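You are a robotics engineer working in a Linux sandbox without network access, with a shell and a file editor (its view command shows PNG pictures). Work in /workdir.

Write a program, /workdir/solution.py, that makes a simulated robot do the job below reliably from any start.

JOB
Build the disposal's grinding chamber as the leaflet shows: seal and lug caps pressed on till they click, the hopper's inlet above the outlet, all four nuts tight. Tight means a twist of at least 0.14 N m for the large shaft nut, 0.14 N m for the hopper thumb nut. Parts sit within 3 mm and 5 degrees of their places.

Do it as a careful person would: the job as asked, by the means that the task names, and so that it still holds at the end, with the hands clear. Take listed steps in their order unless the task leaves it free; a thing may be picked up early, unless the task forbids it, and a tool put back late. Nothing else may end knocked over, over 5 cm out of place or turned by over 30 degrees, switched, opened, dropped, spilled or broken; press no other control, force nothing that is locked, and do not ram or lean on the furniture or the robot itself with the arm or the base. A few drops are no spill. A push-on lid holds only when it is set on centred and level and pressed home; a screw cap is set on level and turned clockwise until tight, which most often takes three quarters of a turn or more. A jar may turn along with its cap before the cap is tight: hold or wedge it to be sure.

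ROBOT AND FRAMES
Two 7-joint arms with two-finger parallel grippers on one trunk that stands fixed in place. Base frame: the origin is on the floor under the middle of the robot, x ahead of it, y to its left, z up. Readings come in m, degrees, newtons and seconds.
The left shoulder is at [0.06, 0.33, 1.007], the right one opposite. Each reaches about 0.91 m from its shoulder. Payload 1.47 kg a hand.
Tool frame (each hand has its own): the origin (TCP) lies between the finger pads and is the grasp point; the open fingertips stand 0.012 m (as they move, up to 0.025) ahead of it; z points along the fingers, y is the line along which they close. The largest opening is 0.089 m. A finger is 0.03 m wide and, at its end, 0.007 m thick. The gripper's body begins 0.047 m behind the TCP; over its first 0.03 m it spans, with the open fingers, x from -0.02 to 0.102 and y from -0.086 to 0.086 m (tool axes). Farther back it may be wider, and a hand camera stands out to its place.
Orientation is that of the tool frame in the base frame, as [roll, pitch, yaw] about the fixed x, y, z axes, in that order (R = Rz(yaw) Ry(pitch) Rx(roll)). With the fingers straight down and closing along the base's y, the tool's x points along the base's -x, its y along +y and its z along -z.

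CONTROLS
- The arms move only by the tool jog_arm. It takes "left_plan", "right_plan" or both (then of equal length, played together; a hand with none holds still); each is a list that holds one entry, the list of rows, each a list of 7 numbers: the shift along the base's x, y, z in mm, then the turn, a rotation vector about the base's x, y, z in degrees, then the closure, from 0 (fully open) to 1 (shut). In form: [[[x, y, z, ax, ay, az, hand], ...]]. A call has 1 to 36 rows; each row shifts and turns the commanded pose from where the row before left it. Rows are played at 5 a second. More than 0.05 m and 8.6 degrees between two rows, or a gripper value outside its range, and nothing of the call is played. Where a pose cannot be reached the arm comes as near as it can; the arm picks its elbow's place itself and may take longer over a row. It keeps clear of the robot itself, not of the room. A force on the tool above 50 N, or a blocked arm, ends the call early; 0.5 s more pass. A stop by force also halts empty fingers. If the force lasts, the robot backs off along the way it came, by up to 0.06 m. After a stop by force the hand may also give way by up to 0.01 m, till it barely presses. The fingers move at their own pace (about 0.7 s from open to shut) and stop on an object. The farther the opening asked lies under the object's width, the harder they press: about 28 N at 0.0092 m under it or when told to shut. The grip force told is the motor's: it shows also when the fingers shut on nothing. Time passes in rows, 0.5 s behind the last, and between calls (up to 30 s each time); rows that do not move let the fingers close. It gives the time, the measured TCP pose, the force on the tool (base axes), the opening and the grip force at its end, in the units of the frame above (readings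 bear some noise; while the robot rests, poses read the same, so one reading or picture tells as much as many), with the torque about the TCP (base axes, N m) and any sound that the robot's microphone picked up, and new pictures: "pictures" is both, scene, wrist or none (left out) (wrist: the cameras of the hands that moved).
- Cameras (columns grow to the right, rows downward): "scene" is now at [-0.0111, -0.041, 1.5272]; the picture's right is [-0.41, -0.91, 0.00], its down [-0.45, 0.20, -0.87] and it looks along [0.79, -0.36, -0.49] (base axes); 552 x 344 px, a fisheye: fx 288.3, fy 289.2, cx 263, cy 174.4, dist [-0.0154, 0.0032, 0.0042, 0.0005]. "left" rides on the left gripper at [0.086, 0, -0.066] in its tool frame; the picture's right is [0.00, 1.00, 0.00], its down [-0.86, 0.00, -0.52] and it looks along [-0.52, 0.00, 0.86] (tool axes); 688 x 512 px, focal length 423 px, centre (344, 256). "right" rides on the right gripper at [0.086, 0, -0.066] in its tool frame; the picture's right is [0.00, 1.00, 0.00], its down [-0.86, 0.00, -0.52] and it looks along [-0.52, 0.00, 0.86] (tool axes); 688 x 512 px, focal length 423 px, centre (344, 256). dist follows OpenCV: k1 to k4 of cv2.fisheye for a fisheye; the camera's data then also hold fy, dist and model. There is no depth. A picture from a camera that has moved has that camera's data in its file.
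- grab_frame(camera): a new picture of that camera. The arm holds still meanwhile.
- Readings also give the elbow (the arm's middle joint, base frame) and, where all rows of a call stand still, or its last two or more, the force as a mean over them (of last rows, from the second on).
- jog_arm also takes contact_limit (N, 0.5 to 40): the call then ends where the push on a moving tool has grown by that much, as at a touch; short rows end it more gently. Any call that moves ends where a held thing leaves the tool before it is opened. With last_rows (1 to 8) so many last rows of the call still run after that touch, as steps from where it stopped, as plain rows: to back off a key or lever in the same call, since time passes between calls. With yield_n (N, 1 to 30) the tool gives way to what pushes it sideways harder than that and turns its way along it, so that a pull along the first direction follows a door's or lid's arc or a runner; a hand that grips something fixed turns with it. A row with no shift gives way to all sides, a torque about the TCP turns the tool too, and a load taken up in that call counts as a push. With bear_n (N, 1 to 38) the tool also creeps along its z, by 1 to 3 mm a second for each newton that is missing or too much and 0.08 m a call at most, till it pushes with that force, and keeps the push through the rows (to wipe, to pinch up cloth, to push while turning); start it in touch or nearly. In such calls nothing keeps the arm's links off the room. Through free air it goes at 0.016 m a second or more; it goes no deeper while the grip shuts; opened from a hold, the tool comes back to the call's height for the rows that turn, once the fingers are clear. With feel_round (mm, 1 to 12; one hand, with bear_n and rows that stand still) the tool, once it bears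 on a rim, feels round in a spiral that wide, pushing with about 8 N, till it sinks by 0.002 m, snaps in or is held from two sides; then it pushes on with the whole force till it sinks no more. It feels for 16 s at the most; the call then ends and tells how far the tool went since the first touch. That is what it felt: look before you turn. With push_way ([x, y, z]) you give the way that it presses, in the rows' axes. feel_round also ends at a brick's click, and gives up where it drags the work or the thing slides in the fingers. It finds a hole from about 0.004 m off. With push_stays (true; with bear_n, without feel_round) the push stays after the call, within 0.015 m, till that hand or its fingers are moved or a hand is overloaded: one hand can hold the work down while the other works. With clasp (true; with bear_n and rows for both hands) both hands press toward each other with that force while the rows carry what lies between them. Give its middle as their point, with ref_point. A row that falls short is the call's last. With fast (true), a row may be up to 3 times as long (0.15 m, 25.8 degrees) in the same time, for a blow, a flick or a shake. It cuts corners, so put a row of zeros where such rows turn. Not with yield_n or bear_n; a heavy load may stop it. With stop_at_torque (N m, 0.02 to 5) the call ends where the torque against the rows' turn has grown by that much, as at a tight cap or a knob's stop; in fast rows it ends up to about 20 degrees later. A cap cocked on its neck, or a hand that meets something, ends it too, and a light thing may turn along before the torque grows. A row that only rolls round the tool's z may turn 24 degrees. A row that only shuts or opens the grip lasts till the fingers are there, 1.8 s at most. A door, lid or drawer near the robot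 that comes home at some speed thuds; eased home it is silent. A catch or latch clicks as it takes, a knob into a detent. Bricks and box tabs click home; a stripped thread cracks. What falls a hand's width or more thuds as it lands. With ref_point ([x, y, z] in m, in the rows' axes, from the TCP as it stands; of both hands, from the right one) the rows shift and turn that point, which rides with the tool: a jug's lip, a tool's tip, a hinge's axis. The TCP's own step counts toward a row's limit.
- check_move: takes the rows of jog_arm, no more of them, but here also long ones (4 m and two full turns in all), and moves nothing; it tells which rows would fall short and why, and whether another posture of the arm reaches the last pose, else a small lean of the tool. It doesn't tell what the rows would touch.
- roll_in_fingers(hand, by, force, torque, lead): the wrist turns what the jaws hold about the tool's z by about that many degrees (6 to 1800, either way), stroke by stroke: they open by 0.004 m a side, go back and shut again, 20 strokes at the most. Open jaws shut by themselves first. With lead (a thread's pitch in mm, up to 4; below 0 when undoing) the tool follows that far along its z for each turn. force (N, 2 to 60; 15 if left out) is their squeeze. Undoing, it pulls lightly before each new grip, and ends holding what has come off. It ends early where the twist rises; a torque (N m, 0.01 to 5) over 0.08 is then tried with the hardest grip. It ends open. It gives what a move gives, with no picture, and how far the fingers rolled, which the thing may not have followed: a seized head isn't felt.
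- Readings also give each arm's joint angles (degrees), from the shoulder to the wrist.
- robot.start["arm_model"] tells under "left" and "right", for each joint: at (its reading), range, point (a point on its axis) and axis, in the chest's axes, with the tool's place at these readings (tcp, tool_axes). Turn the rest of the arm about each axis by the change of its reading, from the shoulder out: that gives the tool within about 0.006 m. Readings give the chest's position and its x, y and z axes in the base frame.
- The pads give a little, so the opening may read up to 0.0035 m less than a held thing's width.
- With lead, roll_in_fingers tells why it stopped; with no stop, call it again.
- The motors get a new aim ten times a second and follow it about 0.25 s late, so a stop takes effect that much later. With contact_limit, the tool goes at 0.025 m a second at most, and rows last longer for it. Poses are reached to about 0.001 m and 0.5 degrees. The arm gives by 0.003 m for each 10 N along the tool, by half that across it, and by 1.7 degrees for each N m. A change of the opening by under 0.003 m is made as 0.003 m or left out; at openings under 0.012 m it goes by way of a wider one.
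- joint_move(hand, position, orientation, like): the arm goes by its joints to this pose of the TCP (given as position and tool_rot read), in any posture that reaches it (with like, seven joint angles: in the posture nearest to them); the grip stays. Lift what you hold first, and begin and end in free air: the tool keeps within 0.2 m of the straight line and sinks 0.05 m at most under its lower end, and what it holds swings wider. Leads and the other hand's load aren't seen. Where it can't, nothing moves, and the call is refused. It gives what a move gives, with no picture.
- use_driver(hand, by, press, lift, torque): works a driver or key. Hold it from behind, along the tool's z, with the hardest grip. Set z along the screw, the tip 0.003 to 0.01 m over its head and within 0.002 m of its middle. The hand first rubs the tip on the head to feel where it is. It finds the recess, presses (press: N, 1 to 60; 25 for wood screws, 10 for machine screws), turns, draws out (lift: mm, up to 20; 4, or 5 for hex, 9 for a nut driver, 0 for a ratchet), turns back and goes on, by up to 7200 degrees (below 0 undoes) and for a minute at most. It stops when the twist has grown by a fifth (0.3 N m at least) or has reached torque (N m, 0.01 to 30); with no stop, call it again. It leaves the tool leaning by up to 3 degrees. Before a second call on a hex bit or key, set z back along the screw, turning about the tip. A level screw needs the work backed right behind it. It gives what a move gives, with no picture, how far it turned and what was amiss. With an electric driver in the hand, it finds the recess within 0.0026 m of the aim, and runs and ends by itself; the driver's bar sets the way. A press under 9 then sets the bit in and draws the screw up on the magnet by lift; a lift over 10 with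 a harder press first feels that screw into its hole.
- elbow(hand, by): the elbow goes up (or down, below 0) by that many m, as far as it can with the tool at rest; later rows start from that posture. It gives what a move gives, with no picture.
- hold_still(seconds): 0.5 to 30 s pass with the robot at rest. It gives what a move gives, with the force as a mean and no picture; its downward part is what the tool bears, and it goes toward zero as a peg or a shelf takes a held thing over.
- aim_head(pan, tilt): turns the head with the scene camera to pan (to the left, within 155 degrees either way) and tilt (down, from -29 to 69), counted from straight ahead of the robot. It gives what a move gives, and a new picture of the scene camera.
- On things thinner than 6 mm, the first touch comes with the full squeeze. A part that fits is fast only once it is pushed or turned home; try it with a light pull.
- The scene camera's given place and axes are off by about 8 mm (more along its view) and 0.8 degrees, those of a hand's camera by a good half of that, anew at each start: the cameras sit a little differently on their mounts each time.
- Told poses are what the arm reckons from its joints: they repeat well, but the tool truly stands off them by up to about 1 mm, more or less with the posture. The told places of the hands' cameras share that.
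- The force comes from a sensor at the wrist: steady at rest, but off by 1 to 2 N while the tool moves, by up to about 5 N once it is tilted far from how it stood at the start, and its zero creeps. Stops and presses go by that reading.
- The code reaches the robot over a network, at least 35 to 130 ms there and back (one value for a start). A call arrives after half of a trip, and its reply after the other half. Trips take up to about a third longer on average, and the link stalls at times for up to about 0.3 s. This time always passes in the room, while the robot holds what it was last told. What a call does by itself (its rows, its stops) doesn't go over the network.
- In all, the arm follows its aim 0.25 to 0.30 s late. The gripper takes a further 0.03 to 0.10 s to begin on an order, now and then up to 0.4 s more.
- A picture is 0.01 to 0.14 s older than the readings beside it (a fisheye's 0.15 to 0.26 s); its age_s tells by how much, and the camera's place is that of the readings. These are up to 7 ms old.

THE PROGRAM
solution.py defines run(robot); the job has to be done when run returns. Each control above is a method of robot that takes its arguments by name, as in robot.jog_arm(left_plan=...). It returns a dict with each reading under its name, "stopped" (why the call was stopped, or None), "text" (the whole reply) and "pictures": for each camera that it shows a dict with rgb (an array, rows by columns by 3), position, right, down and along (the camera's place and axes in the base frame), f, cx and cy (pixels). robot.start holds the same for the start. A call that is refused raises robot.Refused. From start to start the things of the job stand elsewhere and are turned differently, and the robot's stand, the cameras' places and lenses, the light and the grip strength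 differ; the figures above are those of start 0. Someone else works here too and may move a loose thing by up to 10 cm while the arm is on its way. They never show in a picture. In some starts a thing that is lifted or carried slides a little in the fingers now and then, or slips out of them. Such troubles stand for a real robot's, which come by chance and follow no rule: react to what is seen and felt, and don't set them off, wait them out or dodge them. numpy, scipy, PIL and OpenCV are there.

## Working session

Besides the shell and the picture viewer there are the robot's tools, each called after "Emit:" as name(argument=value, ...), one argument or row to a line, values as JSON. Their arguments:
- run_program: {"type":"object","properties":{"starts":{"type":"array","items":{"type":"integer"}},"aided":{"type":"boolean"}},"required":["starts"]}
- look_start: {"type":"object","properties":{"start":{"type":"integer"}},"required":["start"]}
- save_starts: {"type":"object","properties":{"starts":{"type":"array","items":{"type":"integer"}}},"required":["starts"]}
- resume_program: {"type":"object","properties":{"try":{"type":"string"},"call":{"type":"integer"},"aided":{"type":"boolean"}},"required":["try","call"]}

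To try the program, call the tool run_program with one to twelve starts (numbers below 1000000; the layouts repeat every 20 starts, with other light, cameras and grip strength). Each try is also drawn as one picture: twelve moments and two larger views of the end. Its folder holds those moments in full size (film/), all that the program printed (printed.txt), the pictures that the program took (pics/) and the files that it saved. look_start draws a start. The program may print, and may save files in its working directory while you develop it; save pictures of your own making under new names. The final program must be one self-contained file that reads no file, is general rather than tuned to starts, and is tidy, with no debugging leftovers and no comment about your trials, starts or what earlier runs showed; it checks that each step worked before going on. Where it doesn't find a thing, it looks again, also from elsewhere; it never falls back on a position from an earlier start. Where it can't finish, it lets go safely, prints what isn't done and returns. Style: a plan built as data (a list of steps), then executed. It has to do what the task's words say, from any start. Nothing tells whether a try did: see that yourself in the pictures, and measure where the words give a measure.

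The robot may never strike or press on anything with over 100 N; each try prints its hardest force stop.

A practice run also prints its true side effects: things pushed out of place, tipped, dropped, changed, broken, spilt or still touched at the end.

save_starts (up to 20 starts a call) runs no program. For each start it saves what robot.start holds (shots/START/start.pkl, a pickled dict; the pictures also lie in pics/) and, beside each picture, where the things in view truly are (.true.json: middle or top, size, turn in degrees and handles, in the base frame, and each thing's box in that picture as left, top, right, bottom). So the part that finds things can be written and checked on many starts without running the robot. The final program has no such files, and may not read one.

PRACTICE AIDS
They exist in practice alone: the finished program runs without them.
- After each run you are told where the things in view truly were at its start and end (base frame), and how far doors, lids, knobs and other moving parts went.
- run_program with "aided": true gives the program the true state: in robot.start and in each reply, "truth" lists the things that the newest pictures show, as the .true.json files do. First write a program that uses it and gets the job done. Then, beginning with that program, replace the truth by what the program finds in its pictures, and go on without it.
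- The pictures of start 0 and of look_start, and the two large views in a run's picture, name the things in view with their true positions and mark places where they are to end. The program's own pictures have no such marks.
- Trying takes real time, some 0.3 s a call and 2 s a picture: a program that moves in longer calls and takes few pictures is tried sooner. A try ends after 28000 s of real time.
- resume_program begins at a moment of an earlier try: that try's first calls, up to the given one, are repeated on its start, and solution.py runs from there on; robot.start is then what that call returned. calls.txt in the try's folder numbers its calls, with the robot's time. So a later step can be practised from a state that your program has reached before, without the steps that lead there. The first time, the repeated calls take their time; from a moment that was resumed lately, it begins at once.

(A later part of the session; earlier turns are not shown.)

```bash
cd /workdir; cat src/e_bench.py src/f_work.py
```

```text
# ---------------------------------------------------------------- the bench: what is where

USUAL_TABLE = 740.0             # where the search begins; the motor's fit then gives the height
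TRAY_DISTANCE = 290.0           # about how far to the sides of the motor the search for the trays begins
RESTS = {"left": (300, 410), "right": (300, -340)}
HEADROOM = 45.0
FOUND, SURE = 0.45, 0.58        # shares of a shape's edges in a picture: for a find, and for a small thing to be beyond doubt
MOUNT_SLACK = np.array([5, 5, 5, 0.6, 0.6, 0.6])
CALIBRATION_VIEWS = [           # turn from the arm's line, lean, distance, and how far aside the camera aims
    (0, 25, 330, 0), (-60, 15, 240, 60), (-120, 0, 220, 0), (0, 0, 220, -70), (0, 35, 230, 70), (60, 15, 300, -80), (120, 0, 220, 0)]
SURVEY_VIEWS = [                # turn from the arm's line, distance, and how far beyond the tray's middle the camera aims
    (0, 410, 0), (0, 280, -70), (0, 300, 50), (45, 410, 0), (45, 280, -70), (0, 410, -130), (0, 410, 100)]
SEARCH_VIEWS = [                # turn from the arm's line, and how far ahead and inward of the last known place it aims
    (0, 0, 0), (45, 0, 0), (0, -150, 0), (0, 0, 170), (45, -60, -170), (0, 120, 0)]


def has_colour(thing, view):
    inner, outer, height = thing.kind.face
    face = np.linspace(inner, outer, 6)[:, None, None] * heading(np.arange(0, 360, 15.0)) + height * UP
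    hue, saturation, _ = view.colours(apply(thing.pose, face))
    if thing.kind.hue is None:
        return np.mean(saturation > 0.33) < 0.3
    least, share = (0.4, 0.3) if thing.kind.hue < 60 else (0.2, 0.1)    # the trays themselves are of a warm colour
    return np.mean((saturation > least) & (abs(wrap(hue - thing.kind.hue)) < 30)) > share


def resting_slack(kind):
    return [3, 3, 0.3 if kind.grip else 4, 0, 0, 4 * bool(kind.period)]


def refine(kind, pose, views, others, turns):
    """Fits a resting thing to the views, after the one of the turns that they bear out best."""
    fits = [fit(kind, pose @ level(yaw=turn), views, resting_slack(kind), others, rough=True) for turn in turns]
    return max(fits, key=lambda thing: thing.support)


def orient(tray, view):
    """Turns a tray end for end if the colour of the wooden sticks shows at its other end."""
    sticks = RACK + np.array([[(x, y, 0) for x in range(-65, 66, 3)] for y in (-38, -35, -32, 32, 35, 38)])
    tray.pose = max((tray.pose, tray.pose @ level(yaw=180)), key=lambda pose: np.prod(view.colours(apply(pose, sticks))[1:], 0).mean())


def sort_out(claims, wanted, known):
    """One thing for each of the wanted kinds, as far as they are found; of two parts in one place the clearer counts."""
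    found, wanted = [], list(wanted)
    for thing in sorted(claims, key=lambda claim: -claim.score):
        rivals = [other for other in (*found, *known) if other.kind.grip and thing.kind.grip]
        alone = all(apart(thing.pose, other.pose) > 0.8 * max(thing.shape.radius, other.shape.radius) for other in rivals)
        if alone and thing.score > FOUND and thing.kind in wanted:
            wanted.remove(thing.kind)
            found.append(thing)
    return found


class Bench:
    def __init__(self, robot):
        self.robot = robot
        self.arms = [Arm(robot, side) for side in ("left", "right")]
        self.motor, self.trays, self.loose, self.fitted = None, [], [], []
        self.active = None      # the arm that is over the bench
        self.main = None        # the arm that is best placed between the motor and the parts tray

    @property
    def table(self):
        return self.motor.place[2] - FLANGE if self.motor else USUAL_TABLE

    def things(self, *but):
        return [t for t in (self.motor, *self.trays, *self.loose, *self.fitted) if t and t not in but]

    def nearest_arm(self, point):
        return min(self.arms, key=lambda arm: norm(arm.shoulder[:2] - point[:2]))

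    def move_motor(self, pose):
        change = pose @ inv(self.motor.pose)
        for thing in (self.motor, *self.fitted):
            thing.pose = change @ thing.pose

    def clearance(self, shape, poses, things, most=10.0):
        """For each pose, the least gap between the shape and the things or the table."""
        poses = np.reshape(poses, (-1, 4, 4))
        points = shape.skin @ poses[:, :3, :3].transpose(0, 2, 1) + poses[:, None, :3, 3]
        gaps = np.minimum(points[..., 2] - self.table, most)
        for thing in things:
            near = points[..., 2] < thing.place[2] + thing.shape.high + most
            near[near] = norm(points[near][:, :2] - thing.place[:2], axis=1) < thing.shape.radius + most
            if near.any():
                gaps[near] = np.minimum(gaps[near], thing.gap(points[near]))
        return gaps.min(1)

    def settled(self, kind, pose):
        """The pose at the height at which the thing rests there: on the table, a tray or the tray's sticks."""
        if not kind.grip:
            return pose
        height = 0.0
        for tray in self.trays:
            local = apply(inv(tray.pose), pose[:3, 3])
            if (abs(local[:2]) < (125, 165)).all():
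                racked = tray.kind is HOPPER_TRAY and kind.big and norm(local[:2] - RACK[:2]) < 30
                height = STICKS if racked else TRAY_FLOOR
        return shifted(pose, (self.table + height - pose[2, 3]) * UP)

    # getting about

    def rest(self, arm):
        self.travel(arm, frame((*RESTS[arm.side], self.table + 330), attitude(0)), alone=False)

    def aloft(self, arm, pose):
        """A pose over this one in which the hand and its load are above everything."""
        points = apply(pose, hand_kind(round(arm.opening), True).shape.skin)
        if arm.load:
            points = np.r_[points, apply(pose @ arm.hold, arm.load.shape.skin)]
        top = max([t.place[2] + t.shape.high for t in self.things(arm.load)], default=USUAL_TABLE + 200)
        lacking = top + HEADROOM - points[:, 2].min()
        return arm.drawn_in(shifted(pose, lacking * UP)) if lacking > 5 else pose

    def travel(self, arm, goal, opening=None, alone=True):
        """Brings the tool to a pose by way of the free air above the bench, with the other arm out of its way."""
        if alone and self.active is not arm:
            self.rest(next(other for other in self.arms if other is not arm))
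            self.active = arm
        here = arm.pose
        if (start := self.aloft(arm, here)) is not here:
            arm.glide(start)
        arm.swing(end := self.aloft(arm, goal))
        if opening is not None:
            arm.open_to(opening)
        if end is not goal:
            arm.glide(goal)

    def overlook(self, arm, point, distance=410.0, turn=0.0):
        self.travel(arm, arm.vantage(point, turn, 25, distance))
        return arm.look()

    # finding things

    def claims(self, kind, view, centre, reach, others):
        """All that might be a thing of this kind, resting near a point."""
        found = [refine(kind, self.settled(kind, pose), [view], others, kind.likes) for pose in search(kind, view, centre, reach)]
        return [thing for thing in found if thing.score > FOUND and (not kind.grip or has_colour(thing, view))]

    def detect(self, kind, view, centre, reach, others):
        """The clearest thing of a kind near a point that is none of the others, if there is one."""
        return next(iter(sort_out(self.claims(kind, view, centre, reach, others), [kind], others)), None)

    def spot(self, part, view, reach, others):
        """Updates the pose of a loose part from a close view, and tells whether it is still about where it was."""
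        kind, yaw = part.kind, yaw_of(part.pose)
        poses = search(kind, view, part.place, reach, yaw + np.arange(-6, 7, 3) * bool(kind.period))
        for seen in sort_out([refine(kind, self.settled(kind, pose), [view], others, (0,)) for pose in poses], [kind], others):
            print("  spot", (seen.place - part.place).round(2), round(wrap(yaw_of(seen.pose) - yaw), 1), round(seen.score, 2))  # dbg
            if (kind.big or seen.score > SURE) and abs(wrap(yaw_of(seen.pose) - yaw)) < 15:
                part.pose = seen.pose
                return True
        return False

    def glimpse_motor(self):
        """Where the head camera sees the motor's wooden board."""
        grid = np.stack(np.meshgrid(np.arange(150, 1100, 5.0), np.arange(-900, 900, 5.0), [self.table], indexing="ij"), -1)[:, :, 0]
        for pan in (None, 0, -40, 40):
            if pan is not None:
                for arm in self.arms:
                    self.rest(arm)
                self.active = None
            reply = self.robot.start if pan is None else self.robot.aim_head(pan=pan, tilt=50)
            view = View(reply["pictures"]["scene"])
            hue, saturation, value = view.colours(grid)
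            wood = (abs(hue - 32) < 12) & (saturation > 0.35) & (value > 0.12)
            wood &= view.within(view.project(grid)) & (norm(grid[..., :2], axis=2) < 1050)
            wood = cv2.morphologyEx(wood.astype(np.float32), cv2.MORPH_OPEN, np.ones((3, 3)))
            share = cv2.GaussianBlur(cv2.blur(wood, (41, 41), borderType=cv2.BORDER_CONSTANT), (0, 0), 3)
            if share.max() > 0.1:
                yield grid.reshape(-1, 3)[share.argmax()]

    def calibrate(self, arm, thing):
        """Finds the error of the camera's mount from views all round a thing, and the thing's pose with it."""
        for _ in range(3):
            views = []
            for turn, lean, distance, aside in CALIBRATION_VIEWS:
                aim = thing.place + aside * heading(arm.radial(thing.place) + turn + 90)
                self.travel(arm, arm.vantage(aim, turn, lean, distance))
                views.append(arm.look())
            result = calibrated(thing, views, self.things(thing))
            if result.score > 0.55:
                thing.pose, arm.mount, arm.calibrated = result.pose, views[0].mount, True
                print("CAL", arm.side, arm.mount[:3, 3].round(2), unspin(arm.mount[:3, :3]).round(2), result.place.round(2), round(yaw_of(result.pose), 2), round(result.score, 2))  # dbg
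                return
            self.relocate(thing, arm)
        raise Trouble(f"the {arm.side} camera could not be calibrated")

    def find_motor(self):
        for point in self.glimpse_motor():
            arm = self.main = self.nearest_arm(point + TRAY_DISTANCE / 2 * heading(bearing(point) - 90))
            for turn in (0, -50):
                self.motor = self.detect(MOTOR, self.overlook(arm, point + FLANGE * UP, 330, turn), point + FLANGE * UP, 130, [])
                if self.motor:
                    return self.calibrate(arm, self.motor)
        raise Trouble("the motor was not found")

    def survey(self, side, tray_kind, kinds):
        """Finds a tray beside the motor and the parts that belong on it."""
        tray = Thing(tray_kind, level(self.motor.place - FLANGE * UP + TRAY_DISTANCE * heading(bearing(self.motor.place) + side)))
        arm = self.nearest_arm(tray.place)
        orient(tray, self.relocate(tray, arm))
        self.trays = [other for other in self.trays if other.kind is not tray_kind] + [tray]
        if not arm.calibrated:
            sample = Thing(kinds[0], tray.pose)
            self.relocate(sample, arm)
            self.calibrate(arm, sample)
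        views, claims = [], []
        for turn, distance, beyond in SURVEY_VIEWS:
            view = self.overlook(arm, tray.place + beyond * heading(arm.radial(tray.place)), distance, turn * arm.outward)
            if not views:
                lying = level((*tray.place[:2], self.table), yaw_of(tray.pose))
                tray.pose = fit(tray_kind, lying, [view], [3, 3, 0, 0, 0, 4], self.things(tray), (8, 6, 4, 3, 2)).pose
                orient(tray, view)
            views = [*views[-2:], view]
            claims += [t for kind in dict.fromkeys(kinds) for t in self.claims(kind, view, tray.place + TRAY_FLOOR * UP, 220, self.things())]
            found = sort_out([refine(t.kind, t.pose, views, self.things(), t.kind.likes) for t in claims], kinds, self.loose)
            print("  SURVEY", len(found), "of", len(kinds), " ".join(f"{t.kind.name.split()[-1]}{t.score:.2f}" for t in found))  # dbg
            if len(found) == len(kinds) and len(views) > 1:
                self.loose += found
                return
        raise Trouble("not all of its parts were found")

    def assembly(self):
        """The motor with all that is fitted to it, as one kind of thing."""
        solids = [solid for thing in (self.motor, *self.fitted) for solid in thing.shape.placed(inv(self.motor.pose) @ thing.pose)]
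        return Kind(MOTOR.name, Shape(*solids), period=360, likes=MOTOR.likes)

    def relocate(self, thing, arm=None):
        """Finds a thing anew, first where it was and then farther off, and returns the view that shows it."""
        is_motor, place = thing is self.motor, self.settled(thing.kind, thing.pose)[:3, 3]
        kind, moving = (self.assembly(), (thing, *self.fitted)) if is_motor else (thing.kind, (thing,))
        arm = arm or min(self.arms, key=lambda arm: (not arm.calibrated, norm(arm.shoulder - place)))
        others = self.things(*moving)
        for turn, ahead, inward in SEARCH_VIEWS:
            centre = place + (ahead, -arm.outward * inward, 0)
            view = self.overlook(arm, centre, 330 if is_motor else 410, turn * arm.outward)
            found = self.detect(kind, view, centre, 150, others)
            print("  search", turn, ahead, inward, found and ((found.place - place).round(), round(found.score, 2)))  # dbg
            if found and (kind.big or found.score > SURE or self.spot(found, self.overlook(arm, found.place, 240), 8, others)):
                if is_motor:
                    self.move_motor(found.pose)
                thing.pose = found.pose
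                return view
        raise Trouble(f"the {thing.kind.name} was not found")


def calibrated(thing, views, others):
    """Fits one pose of the thing and one error of the camera's mount to all the views."""
    kind, yaw = thing.kind, yaw_of(thing.pose)
    places = np.array([(search(kind, view, thing.place, 25, [yaw]) or [thing.pose])[0][:3, 3] for view in views])
    slopes, misses = [], []
    for view, place in zip(views, places):
        across = np.eye(3) - np.outer(place - view.eye, place - view.eye) / norm(place - view.eye) ** 2
        slopes.append(across @ np.c_[np.eye(3)[:, :2], -view.pose[:3, :3]])
        misses.append(across @ (place - thing.place))
    step = np.linalg.lstsq(np.r_[np.concatenate(slopes), 0.1 * np.eye(5)], np.r_[np.concatenate(misses), np.zeros(5)], rcond=None)[0]
    for view in views:
        view.mount = view.mount @ frame(step[2:])
    slack = np.array([5, 5, 0.7 if kind.grip else 10, 0, 0, 2 * bool(kind.period)])
    return fit(kind, shifted(thing.pose, [*step[:2], 0]), views, slack, others, (4, 4, 3, 3, 2, 2, 1.5, 1, 1), mount_slack=MOUNT_SLACK)


# ---------------------------------------------------------------- moving parts about

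REACH_MARGIN = 8.0
HOVER = 8.0


def grasp(grip, azimuth, lean, side=0):
    """The pose of the tool on a part, in the part's frame."""
    axes, lean = attitude(azimuth, lean), np.radians(lean)
    end = side * grip.offset * axes[:, 1] + (grip.tips + FINGER * np.sin(lean)) * UP + 4 * np.tan(lean) * heading(azimuth)
    return frame(end - fingertips(grip.width) * axes[:, 2], axes)


@dataclass
class Route:
    """How to take a part to a pose: the tool's pose on the part, in the part's frame, when it takes it and when it lets go."""
    cost: float
    arm: Arm = None
    take: np.ndarray = None
    give: np.ndarray = None


class Mover(Bench):
    berth = None                # where the last part was picked up

    def strain(self, arm, tools, opening, lift, obstacles):
        """How awkward each pose of the tool is; infinite where it can't be reached or the hand has no room on its way down."""
        tools = np.array(tools)
        joints, fine = arm.solve(tools)
        fine &= arm.reaches([shifted(t, lift * UP + REACH_MARGIN * heading(arm.radial(t[:3, 3]))) for t in tools])
        costs = np.full(len(tools), np.inf)
        if fine.any():
            tools, roll = tools[fine], abs(joints[fine, 6])
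            gaps = np.min([self.clearance(hand_kind(round(opening), True).shape, [shifted(t, height * UP) for t in tools], obstacles, 4.0)
                           for height in np.arange(2.5, 3 + 2 * lift, 25)], 0)
            aside = arm.outward * (tools[:, :3, :3] @ WRIST) @ heading(arm.radial(tools[0, :3, 3]) + 90)
            costs[fine] = np.where(gaps > 1.5, 3 * (4 - gaps), np.inf) + 0.02 * roll + 0.1 * (roll - 120).clip(0) + 0.1 * aside.clip(0)
        return costs

    def route(self, part, goal, lift, most_lean, facing=None, start=None):
        """The easiest way to take a part to the goal pose. `facing` names the arms that may, and their azimuths there."""
        grip, start = part.kind.grip, part.pose if start is None else start
        starts = np.arange(0, 360, grip.step)
        others, opening, best = self.things(part), grip.wide, Route(np.inf)
        for arm in facing or self.arms:
            if max(norm(pose[:2, 3] - arm.shoulder[:2]) for pose in (start, goal)) > 880:
                continue
            ends = np.array([facing[arm] - yaw_of(goal)]) if facing else starts
            misfit = np.where(abs(wrap(starts[:, None] - ends, part.kind.period)) > 1, np.inf, 0) if part.kind.period else 0
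            for lean in np.arange(0, most_lean + 1, 5):
                base = lean + 40 * (not arm.calibrated) + 20 * (arm is not self.nearest_arm(start[:3, 3]))
                for side in ((-1, 1) if grip.offset else (0,)) if base < best.cost else ():
                    takes, gives = ([grasp(grip, a, lean, side) for a in angles] for angles in (starts, ends))
                    taking = self.strain(arm, start @ takes, opening, 40, [*others, Thing(part.kind, start)])
                    if np.isfinite(taking).any():
                        costs = base + misfit + taking[:, None] + self.strain(arm, goal @ gives, opening - 2, lift, others)
                        i, j = np.unravel_index(costs.argmin(), costs.shape)
                        if costs[i, j] < best.cost:
                            best = Route(costs[i, j], arm, takes[i], gives[j])
        return best

    def free_spots(self, part):
        """Places on the trays where a part can be set down, the easiest to reach first."""
        spots = [apply(tray.pose, np.array([x, y, TRAY_FLOOR])) for tray in self.trays
                 for x in range(-90, 91, 30) for y in range(-120, 121, 30)]
        if part.shape.radius > 55:
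            spots += [apply(tray.pose, RACK) for tray in self.trays if tray.kind is HOPPER_TRAY]
        room = Shape(Round(min(part.shape.radius, 70) + 2, 2, 30), Round(min(part.shape.radius + 25, 70), 9, 30))
        spots = [spot for spot in spots if self.clearance(room, level(spot), self.things(part))[0] > 0
                 and all(norm(spot[:2] - other.place[:2]) > part.shape.radius + 15 for other in self.loose if other is not part)]
        return sorted(spots, key=lambda spot: norm(spot - self.nearest_arm(spot).shoulder) + 0.3 * norm(spot - part.place))

    def prepare(self, part, goal, lift, facing):
        """A route for a part to the goal. If no one grasp will do, the part is first set down nearer."""
        if not (route := self.route(part, goal, lift, part.kind.grip.lean, facing)).arm:
            stage, first = self.staging(part, goal, lift, facing)
            self.pick(part, first)
            self.set_down(first.arm, stage)
            if not (route := self.route(part, goal, lift, part.kind.grip.lean, facing)).arm:
                raise Trouble(f"the {part.kind.name} is out of reach")
        if not route.arm.calibrated:
            self.calibrate(route.arm, self.motor)
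        return route

    def staging(self, part, goal, lift, facing):
        spots = self.free_spots(part)
        for spot in spots[:3] + spots[3::6]:
            options = []
            for yaw in np.arange(0, part.kind.period or 1, 30):
                stage = level(spot, yaw_of(goal) + yaw)
                if self.clearance(part.shape, shifted(stage, 2 * UP), self.things(part))[0] > 1:
                    onward = self.route(part, goal, lift, part.kind.grip.lean, facing, stage)
                    if onward.arm and (first := self.route(part, stage, 40, 25)).arm:
                        options.append((first.cost + onward.cost, stage, first))
            if options:
                return min(options, key=lambda option: option[0])[1:]
        raise Trouble(f"the {part.kind.name} is out of reach")

    def aim(self, arm, part, reach):
        if not self.spot(part, arm.look(), reach, self.things(part)):
            raise Trouble(f"the {part.kind.name} is no longer where it was")

    def pick(self, part, route):
        arm, grip = route.arm, part.kind.grip
        print("PICK", part.kind.name, arm.side, "cost", round(route.cost, 1), "lean", round(180 - tilt_of(route.take)), "az", round(yaw_of(part.pose @ route.take)), float(arm.readings["clock"]))  # dbg
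        height = part.shape.high - grip.tips + 14
        self.travel(arm, self.aloft(arm, part.pose @ route.take), grip.wide)
        self.aim(arm, part, 12)
        arm.glide(shifted(part.pose @ route.take, max(height, 40) * UP))
        arm.feel(shifted(part.pose @ route.take, height * UP), 4)
        self.aim(arm, part, 8)
        goal = part.pose @ route.take
        if not arm.feel(shifted(goal, (height - 10) * UP), 4) and arm.feel(goal):
            print("  touched", (arm.pose[:3, 3] - goal[:3, 3]).round(1))  # dbg
            arm.rise(1.0)
        if arm.pose[2, 3] > goal[2, 3] + 4:
            raise Trouble(f"the fingers don't get round the {part.kind.name}")
        self.shut(arm, grip)
        self.berth = self.settled(part.kind, part.pose)
        arm.load, arm.hold = part, inv(shifted(goal, (arm.pose[2, 3] - goal[2, 3]) * UP)) @ goal @ inv(route.give)
        arm.taken = None
        self.gauge(arm, arm.look())
        arm.rise(40)
        self.gauge(arm, arm.look())

    def gauge(self, arm, view):
        """Measures how the part sits in the fingers, and checks that it has not slid far in them."""
        part, kind = arm.load, arm.load.kind
        if not arm.grips:
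            raise Trouble(f"the {kind.name} has slipped out of the fingers")
        squashed = arm.pose @ np.diag([1, arm.opening / kind.grip.width if kind.grip.soft else 1, 1, 1])
        pinch = level(apply(arm.pose, (fingertips(kind.grip.width) - 4) * UP), yaw_of(arm.pose))

        def after(turn, down, slack):
            pose = pinch @ frame(-down * UP, spin(turn)) @ inv(pinch) @ squashed @ arm.hold
            return fit(kind, pose, [view], [2, 0.5, *slack, 2 * bool(kind.period)], self.things(part), WIDE, pinch)

        seen = after((0, 0, 0), 0, (1, 0.7, 0.7) if kind.big else (0, 0.3, 0.3))
        if arm.taken:
            slid = ([after((tilt, 0, 0), down, (2, 2, 2)) for tilt, down in ((0, -3), (0, 3), (0, 6), (-5, 0), (5, 0))] if kind.big else
                    [after((0, tilt, 0), 0, (0, 0.3, 8)) for tilt in (-15, 0, 15)])
            seen = max([seen, *(t for t in slid if t.support > (1.6 if kind.big else 1.1) * seen.support)], key=lambda t: t.support)
        hold = inv(squashed) @ seen.pose
        hold = frame(hold[:3, 3], spin(unspin(hold[:3, :3])))
        arm.taken = arm.taken or Thing(kind, hold, seen.score)
        change = inv(arm.taken.pose) @ hold
        print("  firm", (hold[:3, 3] - arm.taken.place).round(1), round(tilt_of(change), 1), round(seen.score, 2))  # dbg
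        if seen.score < max(0.35, 0.7 * arm.taken.score) or norm(change[:3, 3]) > (9 if kind.big else 1.6) or tilt_of(change) > 4:
            raise Trouble(f"the {kind.name} has slid in the fingers")
        part.pose, arm.hold = arm.pose @ hold, hold

    def shut(self, arm, grip):
        """Shuts the fingers, and checks that what they hold has the right width."""
        for more in (0, 3):
            arm.open_to(grip.width - grip.squeeze - more)
            arm.settle()
            if arm.grips:
                break
        print("  grip", round(arm.opening, 1), arm.reading("finger_force"), arm.reading("force"))  # dbg
        if not (arm.grips and -2.8 - 4 * grip.soft < arm.opening - grip.width < 2.8):
            arm.open_to(grip.wide)
            raise Trouble("it is not between the fingers")

    def take_hold(self, arm, tool, grip):
        """Lowers the open fingers round something that is on the motor, and shuts them."""
        if arm.feel(tool, 3) and arm.pose[2, 3] > tool[2, 3] + 3:
            raise Trouble("the fingers don't get round it")
        self.shut(arm, grip)

    def let_go(self, arm, grip, height=30.0):
        arm.load = None
        arm.open_to(grip.wide - 2)
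        arm.rise(height, 6)

    def set_down(self, arm, pose):
        part, goal = arm.load, pose @ inv(arm.hold)
        self.travel(arm, shifted(goal, 40 * UP))
        arm.feel(shifted(goal, -3 * UP))
        self.let_go(arm, part.kind.grip)
        part.pose = pose

    def put_aside(self, arm):
        """Sets the held part down where it came from, or else on a free spot that the hand can reach as it holds it."""
        part, others = arm.load, self.things(arm.load)
        for place in [self.berth[:3, 3], *self.free_spots(part)]:
            poses = [level(place, yaw_of(self.berth) + turn) for turn in range(0, 360, 15)]
            costs = self.strain(arm, [pose @ inv(arm.hold) for pose in poses], part.kind.grip.wide, 40, others)
            costs[self.clearance(part.shape, [shifted(pose, 2 * UP) for pose in poses], others) < 0.5] = np.inf
            if np.isfinite(costs).any():
                return self.set_down(arm, poses[costs.argmin()])
        raise Trouble(f"there is no room to put the {part.kind.name} down")

    def free_hand(self, arm):
        """Draws the hand straight up from what it was at, and puts down what it still holds."""
        arm.settle()
        if not (arm.load and arm.grips):
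            arm.load = None
            arm.open_to(arm.opening + 8)
        if arm.feel(self.aloft(arm, arm.pose), 4, 9) and arm.load:
            self.let_go(arm, arm.load.kind.grip)
        if arm.load:
            self.put_aside(arm)
```

```bash
cd /workdir; cat src/g_build.py
```

```text
# ---------------------------------------------------------------- screwing a nut on

SNUG, ENOUGH, TIGHT = 0.11, 0.16, 0.2     # N m; the job asks for 0.14
GIVE = 0.06                     # mm that the hand yields between strokes for each newton that pushes it aside


class Wrench:
    """A hand that turns a nut on its thread, stroke by stroke between two azimuths."""

    def __init__(self, arm, grip, pitch, seat, height, low, high):
        self.arm, self.grip, self.pitch = arm, grip, pitch
        self.seat, self.height = seat, height       # the height of the seat, and that of the nut over it as its turns tell
        self.middle, self.span = (low + high) / 2, high - low
        self.wide = grip.width + 5

    def roll(self, angle, opening):
        count = int(abs(angle) / 23) + 1
        return [self.arm.row(self.pitch * angle / count / 360 * UP, angle / count * UP, opening)] * count + [self.arm.row(opening=opening)]

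    def wind_back(self):
        arm = self.arm
        level_with_nut = self.seat + max(0, self.height) + self.grip.tips + fingertips(self.grip.width)
        shift = [*arm.reading("force")[:2] * GIVE, level_with_nut - arm.pose[2, 3]]
        return [arm.row(opening=self.wide), arm.row(shift, opening=self.wide),
                *self.roll(self.span / 2 - wrap(yaw_of(arm.pose) - self.middle), self.wide)]

    def run_down(self):
        """Makes a few quick strokes, and tells whether the nut has come snug."""
        arm = self.arm
        arm.asked = self.grip.width - 4
        rows, onward = self.wind_back(), [arm.row(), *self.roll(-self.span, arm.asked)]
        again = [arm.row(opening=self.wide), *self.roll(self.span, self.wide), *onward]
        repeats = (ROWS - 1 - len(rows) - len(onward)) // len(again)
        stopped = arm.play([*rows, *onward, *again * repeats, arm.row()], stop_at_torque=SNUG)
        print(f"[{self.height:.1f} M{arm.reading('moment')[2]:.2f} F{norm(arm.reading('force')):.0f}]" if stopped else ".", end="")  # dbg
        if stopped and "torque" not in stopped:
            raise Trouble(stopped)
        if not stopped and not arm.grips:
            raise Trouble("the nut is not between the fingers")
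        self.height -= self.pitch * self.span * (repeats + 1) / (1 + bool(stopped)) / 360
        return bool(stopped)

    def tighten(self):
        """Turns on in small steps, and tells the greatest twist that was read at rest."""
        arm = self.arm
        arm.play(self.wind_back())
        zero, most = arm.reading("moment")[2], 0.0
        arm.open_to(self.grip.width - 12)
        print("{", end="")  # dbg
        for _ in range(int(min(self.span, 60) / 3)):
            arm.play([arm.row(turn=-3 * UP)])
            most = max(most, arm.reading("moment")[2] - zero)
            print(round(100 * (arm.reading("moment")[2] - zero)), end=" ")  # dbg
            if most >= TIGHT:
                break
        print("}", end="")  # dbg
        return most

    def screw(self):
        self.arm.play([self.arm.row(-0.5 * UP), *self.roll(-self.span, self.arm.asked)], stop_at_torque=2 * SNUG)
        while self.height > -6 * self.pitch:
            if self.run_down():
                for wanted in (TIGHT, TIGHT, ENOUGH, ENOUGH):
                    if (twist := self.tighten()) >= wanted:
                        print(" stroke", round(self.span))  # dbg
                        return
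                    if twist < SNUG / 2:
                        break
        raise Trouble("the nut does not get tight")


# ---------------------------------------------------------------- the steps

SEATED = 2.5                    # the job allows 3
SHAFT_GRIP = Grip(12.4, 12, slack=16)


@dataclass
class Survey:
    """Find a tray to one side of the motor, and its parts."""
    side: float
    tray: Kind
    parts: list
    attempts = 2

    def __str__(self):
        return f"finding the {self.tray.name}"

    def do(self, builder):
        builder.survey(self.side, self.tray, self.parts)


@dataclass
class Chore:
    """Something that is done to the motor as a whole."""
    text: str
    do: object
    attempts = 3

    def __str__(self):
        return self.text


@dataclass
class Mount:
    """Put a part on. Heights count from its seat, which is given in the frame of the motor or of the fitted `guide`."""
    kind: Kind
    seat: np.ndarray
    entry: float                # the height at which it begins to slide over something
    rests: float = 0.0          # the height up to which it may stay before it is pressed, screwed or let fall
    guide: Kind = MOTOR
    snaps: float = 0.0          # the force with which it is pressed on till it clicks
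    pitch: float = 0.0          # of its thread
    drop: float = 0.0           # the height at which the fingers have to let it go
    blind: bool = False         # whether it hides its seat, which is then looked at beforehand
    attempts = 8

    def __str__(self):
        return f"fitting a {self.kind.name}"

    def do(self, builder):
        builder.mount(self)


class Builder(Mover):
    def __init__(self, robot):
        super().__init__(robot)
        self.home = None                        # where the motor stood, if it has been drawn nearer
        self.part, self.tight = None, False     # the part that is being fitted, and whether it has been screwed tight

    def carry_out(self, step):
        """Does a step. After a mishap it frees the hand, looks where things are now, and goes on from there."""
        for attempt in range(step.attempts):
            try:
                if attempt:
                    self.recover(step)
                return step.do(self)
            except Trouble as trouble:
                print(f"While {step}: {trouble}.")
        raise Trouble("it went wrong too often")

    def release(self, step):
        """Frees the hand that was at work. A part that is down on its seat stays there."""
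        if arm := self.active:
            if arm.load and self.over_seat(step) and self.height(step) <= step.rests + 2:
                arm.load = None
            self.free_hand(arm)

    def recover(self, step):
        self.release(step)
        near = self.part and apart(self.part.pose, self.seat(step)) < 60
        if self.motor:
            self.relocate(self.motor, self.main)
        if self.part and not (near and self.locate(self.main, step)):
            self.relocate(self.part)

    def withdraw(self, step):
        try:
            self.release(step)
            self.clear_hands()
        except Trouble as trouble:
            print(f"The hands are not clear: {trouble}.")

    # where the part is to go

    def guide(self, step):
        return next(thing for thing in (self.motor, *self.fitted) if thing.kind is step.guide)

    def seat(self, step):
        guide = self.guide(step)
        return (guide.pose if guide.kind.period else frame(guide.place, self.motor.pose[:3, :3])) @ step.seat

    def height(self, step):
        return self.part.place[2] - self.seat(step)[2, 3]

    def over_seat(self, step):
        return apart(self.part.pose, self.seat(step)) < SEATED

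    def seated(self, step):
        fast = any(arm.clicked for arm in self.arms) if step.snaps else self.tight or not step.pitch
        return fast and self.over_seat(step) and self.height(step) < SEATED + step.drop

    def examine(self, thing, view, turns=(0,)):
        """A thing that has hardly moved, as a picture shows it; it may have made one of the turns."""
        slack, others = [1, 1, 0.5, 0, 0, 2 * bool(thing.kind.period)], self.things(thing)
        starts = [thing.pose @ level(yaw=turn) for turn in turns] + search(thing.kind, view, thing.place, 6, [yaw_of(thing.pose)])[:1]
        return max((fit(thing.kind, pose, [view], slack, others, (4, 3, 2, 1.5, 1, 1)) for pose in starts), key=lambda seen: seen.score)

    def track(self, guide, view):
        """Updates the pose of the motor or a fitted part from a picture, and tells whether it is still about where it was."""
        seen = self.examine(guide, view, (-7, -3.5, 0, 3.5, 7) if guide.kind is FLYWHEEL else (0,))
        print("  track", guide.kind.name.split()[-1], (seen.place - guide.place).round(1), round(wrap(yaw_of(seen.pose) - yaw_of(guide.pose)), 1), round(seen.score, 2))  # dbg
        if seen.score < 0.4:
            return False
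        riders = {MOTOR: self.fitted, FLYWHEEL: [t for t in self.fitted if t.kind in (LUG, CAP)]}.get(guide.kind, [])
        for rider in riders:
            rider.pose = seen.pose @ inv(guide.pose) @ rider.pose
        guide.pose = seen.pose
        return True

    def sight(self, guide, view):
        if not self.track(guide, view):
            raise Trouble(f"the {guide.kind.name} is no longer where it was")

    def locate(self, arm, step):
        """Looks for the part on or over its seat, from several sides if need be, and tells whether it is there."""
        part, tilt = self.part, 5 * bool(step.drop)
        slack = [0.5, 0.5, 4, tilt, tilt, 3 * bool(part.kind.period)]
        for turn in (None, 0, 60, -60):
            view = arm.look() if turn is None else self.overlook(arm, self.seat(step)[:3, 3], 230, turn)
            self.track(self.guide(step), view)
            seat = self.seat(step)
            for height in np.arange(0, step.entry, 5):
                seen = fit(part.kind, shifted(seat, height * UP), [view], slack, self.things(part), WIDE)
                if seen.score > 0.5 and apart(seen.pose, seat) < SEATED and (part.kind.hue is None or has_colour(seen, view)):
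                    print("  CONFIRM", turn or "", (seen.place - seat[:3, 3]).round(1), round(wrap(yaw_of(seen.pose) - yaw_of(seat)), 1), round(tilt_of(seen.pose), 1) or "", round(seen.score, 2))  # dbg
                    part.pose = seen.pose
                    return True
        return False

    # fitting a part

    def mount(self, step):
        if not self.part:
            self.part = min((t for t in self.loose if t.kind is step.kind), key=lambda t: apart(t.pose, self.motor.pose))
            self.tight = self.arms[0].clicked = self.arms[1].clicked = False
        if not self.seated(step) and not (self.locate(self.put_on(step), step) and self.seated(step)):
            raise Trouble("it does not show on its seat")
        self.part.pose = level(self.part.place - self.height(step) * UP, yaw_of(self.part.pose))
        self.loose.remove(self.part)
        self.fitted.append(self.part)
        self.part = None

    def put_on(self, step):
        """Brings the part onto its seat, makes it fast and lets go. Returns the arm that did it."""
        part, strokes = self.part, self.strokes(step) if step.pitch else {}
        facing = {arm: high for arm, (_, high) in strokes.items()}
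        goal, lift = shifted(self.seat(step), step.drop * UP), step.entry + HOVER - step.drop
        arm = (self.take_again if self.over_seat(step) else self.fetch)(step, goal, lift, facing)
        if not self.over_seat(step) or self.height(step) > step.rests + 2:
            self.insert(arm, step)
        if step.pitch:
            arm.load = None
            Wrench(arm, step.kind.grip, step.pitch, self.seat(step)[2, 3], self.height(step), *strokes[arm]).screw()
            self.tight = True
        if step.snaps:
            self.press(arm, step)
        self.let_go(arm, part.kind.grip)
        return arm

    def fetch(self, step, goal, lift, facing):
        route = self.prepare(self.part, goal, lift, facing)
        if step.blind:
            self.travel(route.arm, shifted(goal @ route.give, (lift + 20) * UP), step.kind.grip.wide)
            self.sight(self.guide(step), route.arm.look())
        self.pick(self.part, route)
        return route.arm

    def take_again(self, step, goal, lift, facing):
        """Takes hold of a part that is on the way down to its seat."""
        grip, route = step.kind.grip, self.route(self.part, goal, lift, step.kind.grip.lean, facing, goal)
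        if not (arm := route.arm):
            raise Trouble("it is out of reach")
        height = self.height(step)
        self.travel(arm, shifted(self.seat(step) @ route.give, max(step.entry + HOVER, height + 20) * UP), grip.wide - 2)
        self.track(self.guide(step), arm.look())
        self.take_hold(arm, shifted(self.seat(step) @ route.give, height * UP), grip)
        arm.load, arm.hold, arm.taken = self.part, inv(route.give), None
        arm.settle()
        return arm

    def insert(self, arm, step):
        def lower(limit):
            arm.feel(shifted(arm.pose, (step.drop - 3 - self.height(step)) * UP), 1.8, limit)

        arm.clicked = False
        self.travel(arm, shifted(self.seat(step), (step.entry + HOVER) * UP) @ inv(arm.hold))
        for _ in range(2):
            self.gauge(arm, view := arm.look())
            if not step.blind:
                self.sight(self.guide(step), view)
            tool = self.seat(step) @ inv(arm.hold)
            arm.glide(shifted(tool, (step.entry + 3) * UP), 4)
            arm.feel(shifted(tool, (step.drop - 3) * UP), 1.8)
            print("  down", (self.part.place - self.seat(step)[:3, 3]).round(1), round(arm.reading("force")[2]))  # dbg
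            if self.height(step) > step.rests + 1:
                lower(6)
                print("  again", (self.part.place - self.seat(step)[:3, 3]).round(1), round(arm.reading("force")[2]))  # dbg
            if self.height(step) > step.rests + 2 and arm.grips and not step.drop:
                arm.play([arm.row()] * 3, bear_n=8, feel_round=3, push_way=[0, 0, -1])
                print("  FELT", (self.part.place - self.seat(step)[:3, 3]).round(1), arm.reading("force"))  # dbg
                lower(4)
            missed = step.blind and self.height(step) < step.rests / 2 - 2
            if self.height(step) <= step.rests + 2 and arm.grips and not missed:
                return
            arm.feel(shifted(arm.pose, (step.entry + HOVER - self.height(step)) * UP), 3, 9)
        raise Trouble("it does not go on")

    def press(self, arm, step):
        """Presses the held part on till it clicks. A soft one is let go and pressed on its top."""
        grip = step.kind.grip
        if grip.soft:
            self.let_go(arm, grip, step.kind.shape.high + 4)
            arm.open_to(grip.width - 15)
        start = arm.pose
        for more in (0, 5, 10):
            arm.feel(shifted(start, -40 * UP), 1.5, step.snaps + more)
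            print("  press", more, arm.clicked, round(arm.pose[2, 3] - self.seat(step)[2, 3] - fingertips(arm.opening), 1), round(arm.reading("force")[2]))  # dbg
            if grip.soft or not arm.clicked:
                arm.play(arm.rows_to(start, 3))
            if arm.clicked:
                return
        raise Trouble("it does not click")

    def strokes(self, step):
        """For each arm that can turn a nut on its seat, the azimuths between which it can."""
        seat, grip, strokes = self.seat(step), step.kind.grip, {}
        for arm in self.arms:
            azimuths = arm.radial(seat[:3, 3]) + np.arange(-178, 179, 4)
            tools = [frame(seat[:3, 3]) @ grasp(grip, azimuth, 0) for azimuth in azimuths]
            free = np.isfinite(self.strain(arm, tools, grip.wide - 2, step.entry + HOVER, self.things(self.part)))
            runs = np.flatnonzero(np.diff(np.r_[0, free, 0])).reshape(-1, 2)
            if len(runs) and np.diff(runs).max() > 4:
                first, last = runs[np.diff(runs).argmax()]
                middle, half = (azimuths[first] + azimuths[last - 1]) / 2, min(57, (azimuths[last - 1] - azimuths[first]) / 2)
                strokes[arm] = middle - half, middle + half
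        if not strokes:
            raise Trouble("no hand has room to turn it")
        return strokes

    def true_up(self):
        """Turns the flywheel, which has play on its shaft, back by a cap, and then each lug by itself."""
        (wheel,), caps, lugs = ([t for t in self.fitted if t.kind is kind] for kind in (FLYWHEEL, CAP, LUG))
        arm = self.main
        for _ in range(5):
            view = self.overlook(arm, wheel.place, 200, wrap(yaw_of(self.motor.pose) + 90 - arm.radial(wheel.place), 180))
            self.sight(self.motor, view)
            self.sight(wheel, view)
            for lug in lugs:
                lug.pose = self.examine(lug, view, range(-12, 13, 6)).pose
            askew = {t: wrap(yaw_of(t.pose) - yaw_of(self.motor.pose), t.kind.period) for t in (wheel, *lugs)}
            print("  askew", np.round(list(askew.values()), 1))  # dbg
            if not (thing := next((t for t in askew if abs(askew[t]) > 2.2), None)):
                return
            self.twiddle(arm, min(caps, key=lambda cap: apart(cap.pose, arm.pose)) if thing is wheel else thing, thing.place, -askew[thing])
        raise Trouble("they stay askew")

    def twiddle(self, arm, part, pivot, angle):
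        """Takes hold of a fitted part and turns it about a pivot."""
        grip = part.kind.grip
        tools = [level(part.place, yaw_of(self.motor.pose if part.kind is CAP else part.pose)) @ grasp(grip, azimuth, 0) for azimuth in (0, 180)]
        tool = tools[self.strain(arm, tools, grip.wide, 30, self.things()).argmin()]
        self.travel(arm, shifted(tool, 35 * UP), grip.wide)
        self.take_hold(arm, tool, grip)
        arm.glide(level(pivot, angle) @ level(-pivot) @ arm.pose, 1)
        self.let_go(arm, grip)

    # the motor as a whole

    def needs(self, motor):
        """The arms and the places of their tools that are the hardest to reach, for a pose of the motor."""
        nuts = [(self.main, motor @ stud @ shifted(grasp(THUMB_NUT.grip, 0, 0), 35 * UP)) for stud in STUDS]
        arm = self.nearest_arm(next(t for t in self.loose if t.kind is GASKET).place)
        return nuts + [(arm, frame(motor[:3, 3] + 45 * UP) @ grasp(GASKET.grip, arm.radial(motor[:3, 3]) - 90, 0, 1))]

    def comfortable(self, motors, margin):
        fine = np.ones(len(motors), bool)
        for column in zip(*map(self.needs, motors)):
            arm = column[0][0]
            places = [pose[:3, 3] + (REACH_MARGIN + margin) * heading(arm.radial(pose[:3, 3])) for _, pose in column]
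            fine &= arm.reaches([frame(place, attitude(arm.radial(place))) for place in places])
        return fine

    def draw_motor(self):
        """Pulls the motor by its shaft until the hands reach all its studs."""
        for _ in range(3):
            if self.comfortable([self.motor.pose], 2)[0]:
                return
            back = bearing(-self.motor.place)
            shifts = np.array([far * heading(back + aside) for far in range(15, 181, 5) for aside in range(-60, 61, 6)])
            shifts = shifts[self.comfortable([shifted(self.motor.pose, shift) for shift in shifts], 10)]
            if not len(shifts):
                break
            base = Shape(*[solid for solid in MOTOR.shape.solids if solid.rough])
            gaps = np.min([self.clearance(base, [shifted(self.motor.pose, share * shift + 8 * UP) for shift in shifts],
                                          self.things(self.motor), 8) for share in (0.5, 1)], 0)
            best = (norm(shifts, axis=1) + 15 * (8 - gaps)).argmin()
            print("DRAW", shifts[best].round(), gaps[best].round())  # dbg
            self.pull(self.main, shifts[best])
        raise Trouble("the motor's studs are out of reach")

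    def pull(self, arm, shift):
        grip = SHAFT_GRIP
        tools = [frame(self.motor.place) @ grasp(grip, bearing(shift) + side * turn, lean)
                 for lean in range(0, 31, 5) for turn in (90, 105, 120, 135) for side in (-1, 1)]
        costs = self.strain(arm, tools, grip.wide, 50, self.things()) + np.arange(len(tools))
        if not np.isfinite(costs).any():
            raise Trouble("the motor is out of reach")
        on_shaft = inv(self.motor.pose) @ tools[costs.argmin()]
        self.travel(arm, shifted(self.motor.pose @ on_shaft, 50 * UP), grip.wide)
        self.sight(self.motor, arm.look())
        self.take_hold(arm, self.motor.pose @ on_shaft, grip)
        self.home = self.motor.place if self.home is None else self.home
        arm.glide(shifted(arm.pose, shift * (1 + 2 / norm(shift))), 4)
        self.let_go(arm, grip, 50)
        self.move_motor(shifted(self.motor.pose, shift))
        self.relocate(self.motor, arm)
        print("  motor", (self.motor.place - self.home).round(1), round(yaw_of(self.motor.pose), 1))  # dbg

    def return_motor(self):
        for _ in range(3):
            if self.home is None or norm(way := (self.home - self.motor.place) * (1, 1, 0)) < 25:
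                return
            print("RETURN", way.round(1), round(yaw_of(self.motor.pose), 1))  # dbg
            self.push(way / norm(way), norm(way))
        raise Trouble("the motor is not back in its place")

    def push(self, ahead, distance):
        """Pushes the motor with shut fingers: low on its body so that it can't tip, and in one go, as jerks would swing the lugs."""
        point = self.motor.place + (55 - FLANGE) * UP - 70 * ahead
        tools = [frame(point - fingertips(0) * axes[:, 2], axes) for axes in (attitude(bearing(ahead), lean) for lean in range(55, 86, 2))]
        costs = {arm: sum(self.strain(arm, [shifted(tool, -back * ahead) for tool in tools], 0, 0, self.things()) for back in (5, 55))
                 for arm in self.arms}
        arm = min(costs, key=lambda arm: costs[arm].min() + 20 * (arm is not self.active))
        if not np.isfinite(costs[arm]).any():
            raise Trouble("no hand has room to push the motor")
        touch = tools[costs[arm].argmin()]
        print("   lean", arm.side, round(180 - tilt_of(touch)), np.isfinite(costs[arm]).sum(), costs[arm].min().round())  # dbg
        self.travel(arm, shifted(touch, -55 * ahead), 0)
        if arm.feel(shifted(touch, 15 * ahead), 4):
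            start = arm.pose
            arm.play(arm.rows_to(shifted(start, (distance + 10) * ahead + 4 * UP), 10))
            self.move_motor(shifted(self.motor.pose, apart(arm.pose, start) * ahead))
        for _ in range(2):
            arm.play(arm.rows_to(shifted(arm.pose, -30 * ahead), 8))
        self.relocate(self.motor, arm)
        print("  back", (self.motor.place - self.home).round(1), round(yaw_of(self.motor.pose), 1))  # dbg

    def clear_hands(self):
        for arm in self.arms:
            self.rest(arm)


# ---------------------------------------------------------------- the plan

PLAN = [
    Chore("finding the motor", Builder.find_motor),
    Survey(-90, PARTS_TRAY, [RING, FLYWHEEL, SEAL, SPACER, SHAFT_NUT, CAP, CAP, LUG, LUG, THUMB_NUT, THUMB_NUT, THUMB_NUT]),
    Survey(90, HOPPER_TRAY, [GASKET, HOPPER]),
    Chore("drawing the motor within reach", Builder.draw_motor),
    Mount(SEAL, level(), entry=50, rests=9, snaps=30),
    Mount(SPACER, level(9 * UP), entry=41),
    Mount(FLYWHEEL, level(19 * UP), entry=31),
    Mount(SHAFT_NUT, level(40 * UP), entry=10, rests=8.5, pitch=1.25),
    *[Mount(LUG, shifted(pin, 4 * UP), entry=15, guide=FLYWHEEL) for pin in PINS],
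    *[Mount(CAP, shifted(pin, 13.5 * UP), entry=5.5, rests=2.5, guide=FLYWHEEL, snaps=16) for pin in PINS],
    Chore("truing up the flywheel and its lugs", Builder.true_up),
    Mount(RING, level(), entry=51),
    Mount(GASKET, level(), entry=51, rests=36.5, drop=34, guide=RING, blind=True),
    Mount(HOPPER, level(8 * UP), entry=43, blind=True),
    *[Mount(THUMB_NUT, shifted(stud, 13 * UP), entry=13, rests=7, pitch=1.0, blind=True) for stud in STUDS],
    Chore("pushing the motor back to its place", Builder.return_motor),
    Chore("clearing the hands", Builder.clear_hands),
]


def run(robot):
    builder = Builder(robot)
    for number, step in enumerate(PLAN):
        try:
            builder.carry_out(step)
        except Exception as trouble:
            print(f"Stopped while {step}: {trouble}.")
            print("Not done: " + "; ".join(map(str, PLAN[number:])) + ".")
            builder.withdraw(step)
            return
    print("The grinding chamber is built.")
```

```bash
cd /workdir/dev; cat ed.py; cat build.py; cat res.py; cat x_log.py; cat t10.py; python3 t10.py 2>&1 | tail -40; nproc; free -g | head -2
```

```text
def sub(f,*pairs):
    f='/workdir/src/'+f;s=open(f).read()
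    for a,b in zip(pairs[::2],pairs[1::2]):
        assert a in s,a
        s=s.replace(a,b)
    open(f,'w').write(s)
def cut(f,a,b,new):
    f='/workdir/src/'+f;s=open(f).read();i=s.index(a);j=s.index(b,i+1) if b else len(s);open(f,'w').write(s[:i]+new+s[j:])
import sys,glob
src=''.join(open(f).read() for f in sorted(glob.glob('/workdir/src/[a-z]_*.py')))
if len(sys.argv)==1: src=''.join(l for l in src.splitlines(True) if not l.rstrip().endswith('# dbg'))
for f in sys.argv[1:]: src+='\n'+open(f).read()
compile(src,'solution.py','exec')
open('/workdir/solution.py','w').write(src.rstrip()+'\n')
"""res.py RUN STEP: builds solution.py to resume at that step; prints the call"""
import sys,pickle,os,numpy as np
run,k=sys.argv[1],int(sys.argv[2]);L=pickle.load(open(f'/workdir/runs/{run}/log.pkl','rb'))
if len(sys.argv)>3:
    e=[e for e in L if e['n']==int(sys.argv[3]) and 'state' in e][0];s=dict(e['state']);s['mounts']=[(np.eye(4),False),(s['mount'],True)];s['home']=s['things'][0][1][:3,3]
else: e=[e for e in L if e['name']=='step' and e['step']==k][0];s=e['saved']
d=dict(step=k,things=[(n,p.tolist(),l,f) for n,p,l,f in s['things']],mounts=[(m.tolist(),c) for m,c in s['mounts']],home=None if s['home'] is None else s['home'].tolist())
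os.system('python3 /workdir/dev/build.py /workdir/dev/x_log.py')
open('/workdir/solution.py','a').write(f'_RESUME = {d!r}\n');print('call',e['n'],'(+ the earlier offset, if that try was resumed itself)')
import pickle as _pk, traceback as _tb
_LOG, _B = [], []
def _state(b): return dict(things=[(t.kind.name, t.pose.copy(), any(t is a.load for a in b.arms), t in b.fitted) for t in b.things()], mounts=[(a.mount.copy(), a.calibrated) for a in b.arms], home=b.home)
class _Logged:
    def __init__(s, r): s.r = r; s.start = r.start; s.Refused = r.Refused; s.n = 0; _LOG.append(dict(name='start', n=0, reply=s.slim(r.start)))
    def slim(s, o): return {**o, 'pictures': {k: {a: b for a, b in p.items() if a != 'rgb'} for k, p in (o.get('pictures') or {}).items()}}
    def __getattr__(s, name):
        def f(**k):
            s.n += 1
            e = dict(name=name, n=s.n, args=k); _LOG.append(e)
            o = getattr(s.r, name)(**k); e['reply'] = s.slim(o)
            if name == 'grab_frame' and _B:
                b = _B[0]; arm = b.arms[k['camera'] == 'right']
                e['state'] = dict(_state(b), mount=arm.mount.copy(), hold=arm.hold.copy(), tool=arm.pose, opening=arm.opening, where=[f.name for f in _tb.extract_stack()[-6:-2]])
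            return o
        return f
_RESUME = None
_init = Builder.__init__
def _i(s, r):
    _init(s, r); _B[:] = [s]
    if _RESUME:
        s.main = s.arms[1]
        K = {k.name: k for k in globals().values() if isinstance(k, Kind)}
        for n, p, _, fitted in _RESUME['things']:
            t = Thing(K[n], np.array(p))
            if t.kind is MOTOR: s.motor = t
            else: (s.fitted if fitted else s.loose if t.kind.grip else s.trays).append(t)
        for a, (m, c) in zip(s.arms, _RESUME['mounts']): a.mount, a.calibrated = np.array(m), c
        s.home = None if _RESUME['home'] is None else np.array(_RESUME['home'])
Builder.__init__ = _i
_carry = Builder.carry_out
def _c(b, step):
    k = [s is step for s in PLAN].index(True)
    if _RESUME and k < _RESUME['step']: return
    _LOG.append(dict(name='step', n=b.robot.n, step=k, saved=_state(b)))
    print(f'#{k}@{b.robot.n}', end=' ')
    _carry(b, step)
Builder.carry_out = _c
_run = run
def run(robot):
    try: _run(_Logged(robot))
    finally: _pk.dump(_LOG, open('log.pkl', 'wb'))
import builtins as _bi
_out = open('out.txt', 'w')
def print(*a, **k):
    _bi.print(*a, **k, file=_out, flush=True)
    if str(a[0] if a else '').startswith(('Stopped', 'The ', 'While')): _bi.print(*a, **k)
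from sl import *
for r in sorted(glob.glob('/workdir/runs/*/log.pkl')):
  run=r.split('/')[-2]
  try: L=load(run)
  except Exception: continue
  held=None
  for i,e in enumerate(L):
    if 'state' in e:
        ld=[x for x in e['state']['things'] if x[2]]
        if ld and not held: held=(ld[0][0],L[i-1]['reply']['clock'],e['state']['tool'][:3,3])
        if not ld: held=None
    if 'reply' in e and 'left the tool' in (e['reply'].get('stopped') or '') and held:
        h='left' if 'left hand' in e['reply']['stopped'] else 'right';p=1000*np.array(e['reply'][h+'_position'])
        T=[(t.get('tilt'),t['centre']) for k in L[i:i+12] if 'reply' in k for t in truth(k['reply']) if NAMES.get(t['name']) is KINDS[held[0]] and norm(1000*np.array(t['centre'][:2])-held[2][:2])<90]
        print(run,held[0],e['name'],'dt %.1f'%(e['reply']['clock']-held[1]),(p-held[2]).round(),T[-1:] ,[l for l in e['reply']['text'].splitlines() if 'heard' in l])
019_start1 body gasket jog_arm dt 1.5 [ 0.  0. 32.] [(0, [0.396, 0.306, 0.756])] []
020_start1 shaft seal jog_arm dt 1.6 [-0. -0. 31.] [(0, [0.289, -0.226, 0.748])] []
023_start14 flywheel jog_arm dt 1.7 [-0.  0. 39.] [(0, [0.761, -0.36, 0.754])] []
023_start5 flywheel jog_arm dt 1.8 [-0.  1. 39.] [(0, [0.793, -0.463, 0.754])] []
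025_start53 flywheel jog_arm dt 1.9 [-0. -0. 39.] [(0, [0.822, -0.351, 0.754])] []
028_start40 swivel lug jog_arm dt 1.8 [-1. -0. 40.] [(0, [0.622, -0.395, 0.748])] []
028_start41 shaft seal jog_arm dt 26.8 [157. 202. 127.] [] []
028_start43 body gasket jog_arm dt 11.5 [ -58. -325.  158.] [] []
028_start45 body gasket jog_arm dt 4.4 [  0.  -1. 119.] [(0, [0.611, 0.178, 0.756])] []
028_start45 body gasket joint_move dt 7.3 [ -36. -251.  206.] [] []
028_start53 thumb nut jog_arm dt 1.5 [ 0. -0. 42.] [(0, [0.719, -0.32, 0.75])] []
028_start57 swivel lug jog_arm dt 1.5 [ 0. -0. 40.] [(0, [0.668, -0.313, 0.748])] []
028_start57 body gasket joint_move dt 6.8 [ -43. -327.  207.] [] []
035_start60 body gasket jog_arm dt 5.4 [  0.   0. 154.] [(0, [0.594, 0.186, 0.756])] []
035_start64 shaft seal jog_arm dt 0.9 [-1. -0.  8.] [(0, [0.624, -0.266, 0.748])] []
038_start112 shaft seal jog_arm dt 2.4 [ 0. -0. 40.] [] []
038_start117 shaft nut jog_arm dt 4.2 [  0.  -0. 128.] [] []
038_start117 thumb nut jog_arm dt 4.5 [ -9.   0. 137.] [] []
044_start123 thumb nut jog_arm dt 4.5 [ -0.  -0. 132.] [] []
2
               total        used        free      shared  buff/cache   available
Mem:               3           0           3           0           0           3
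```

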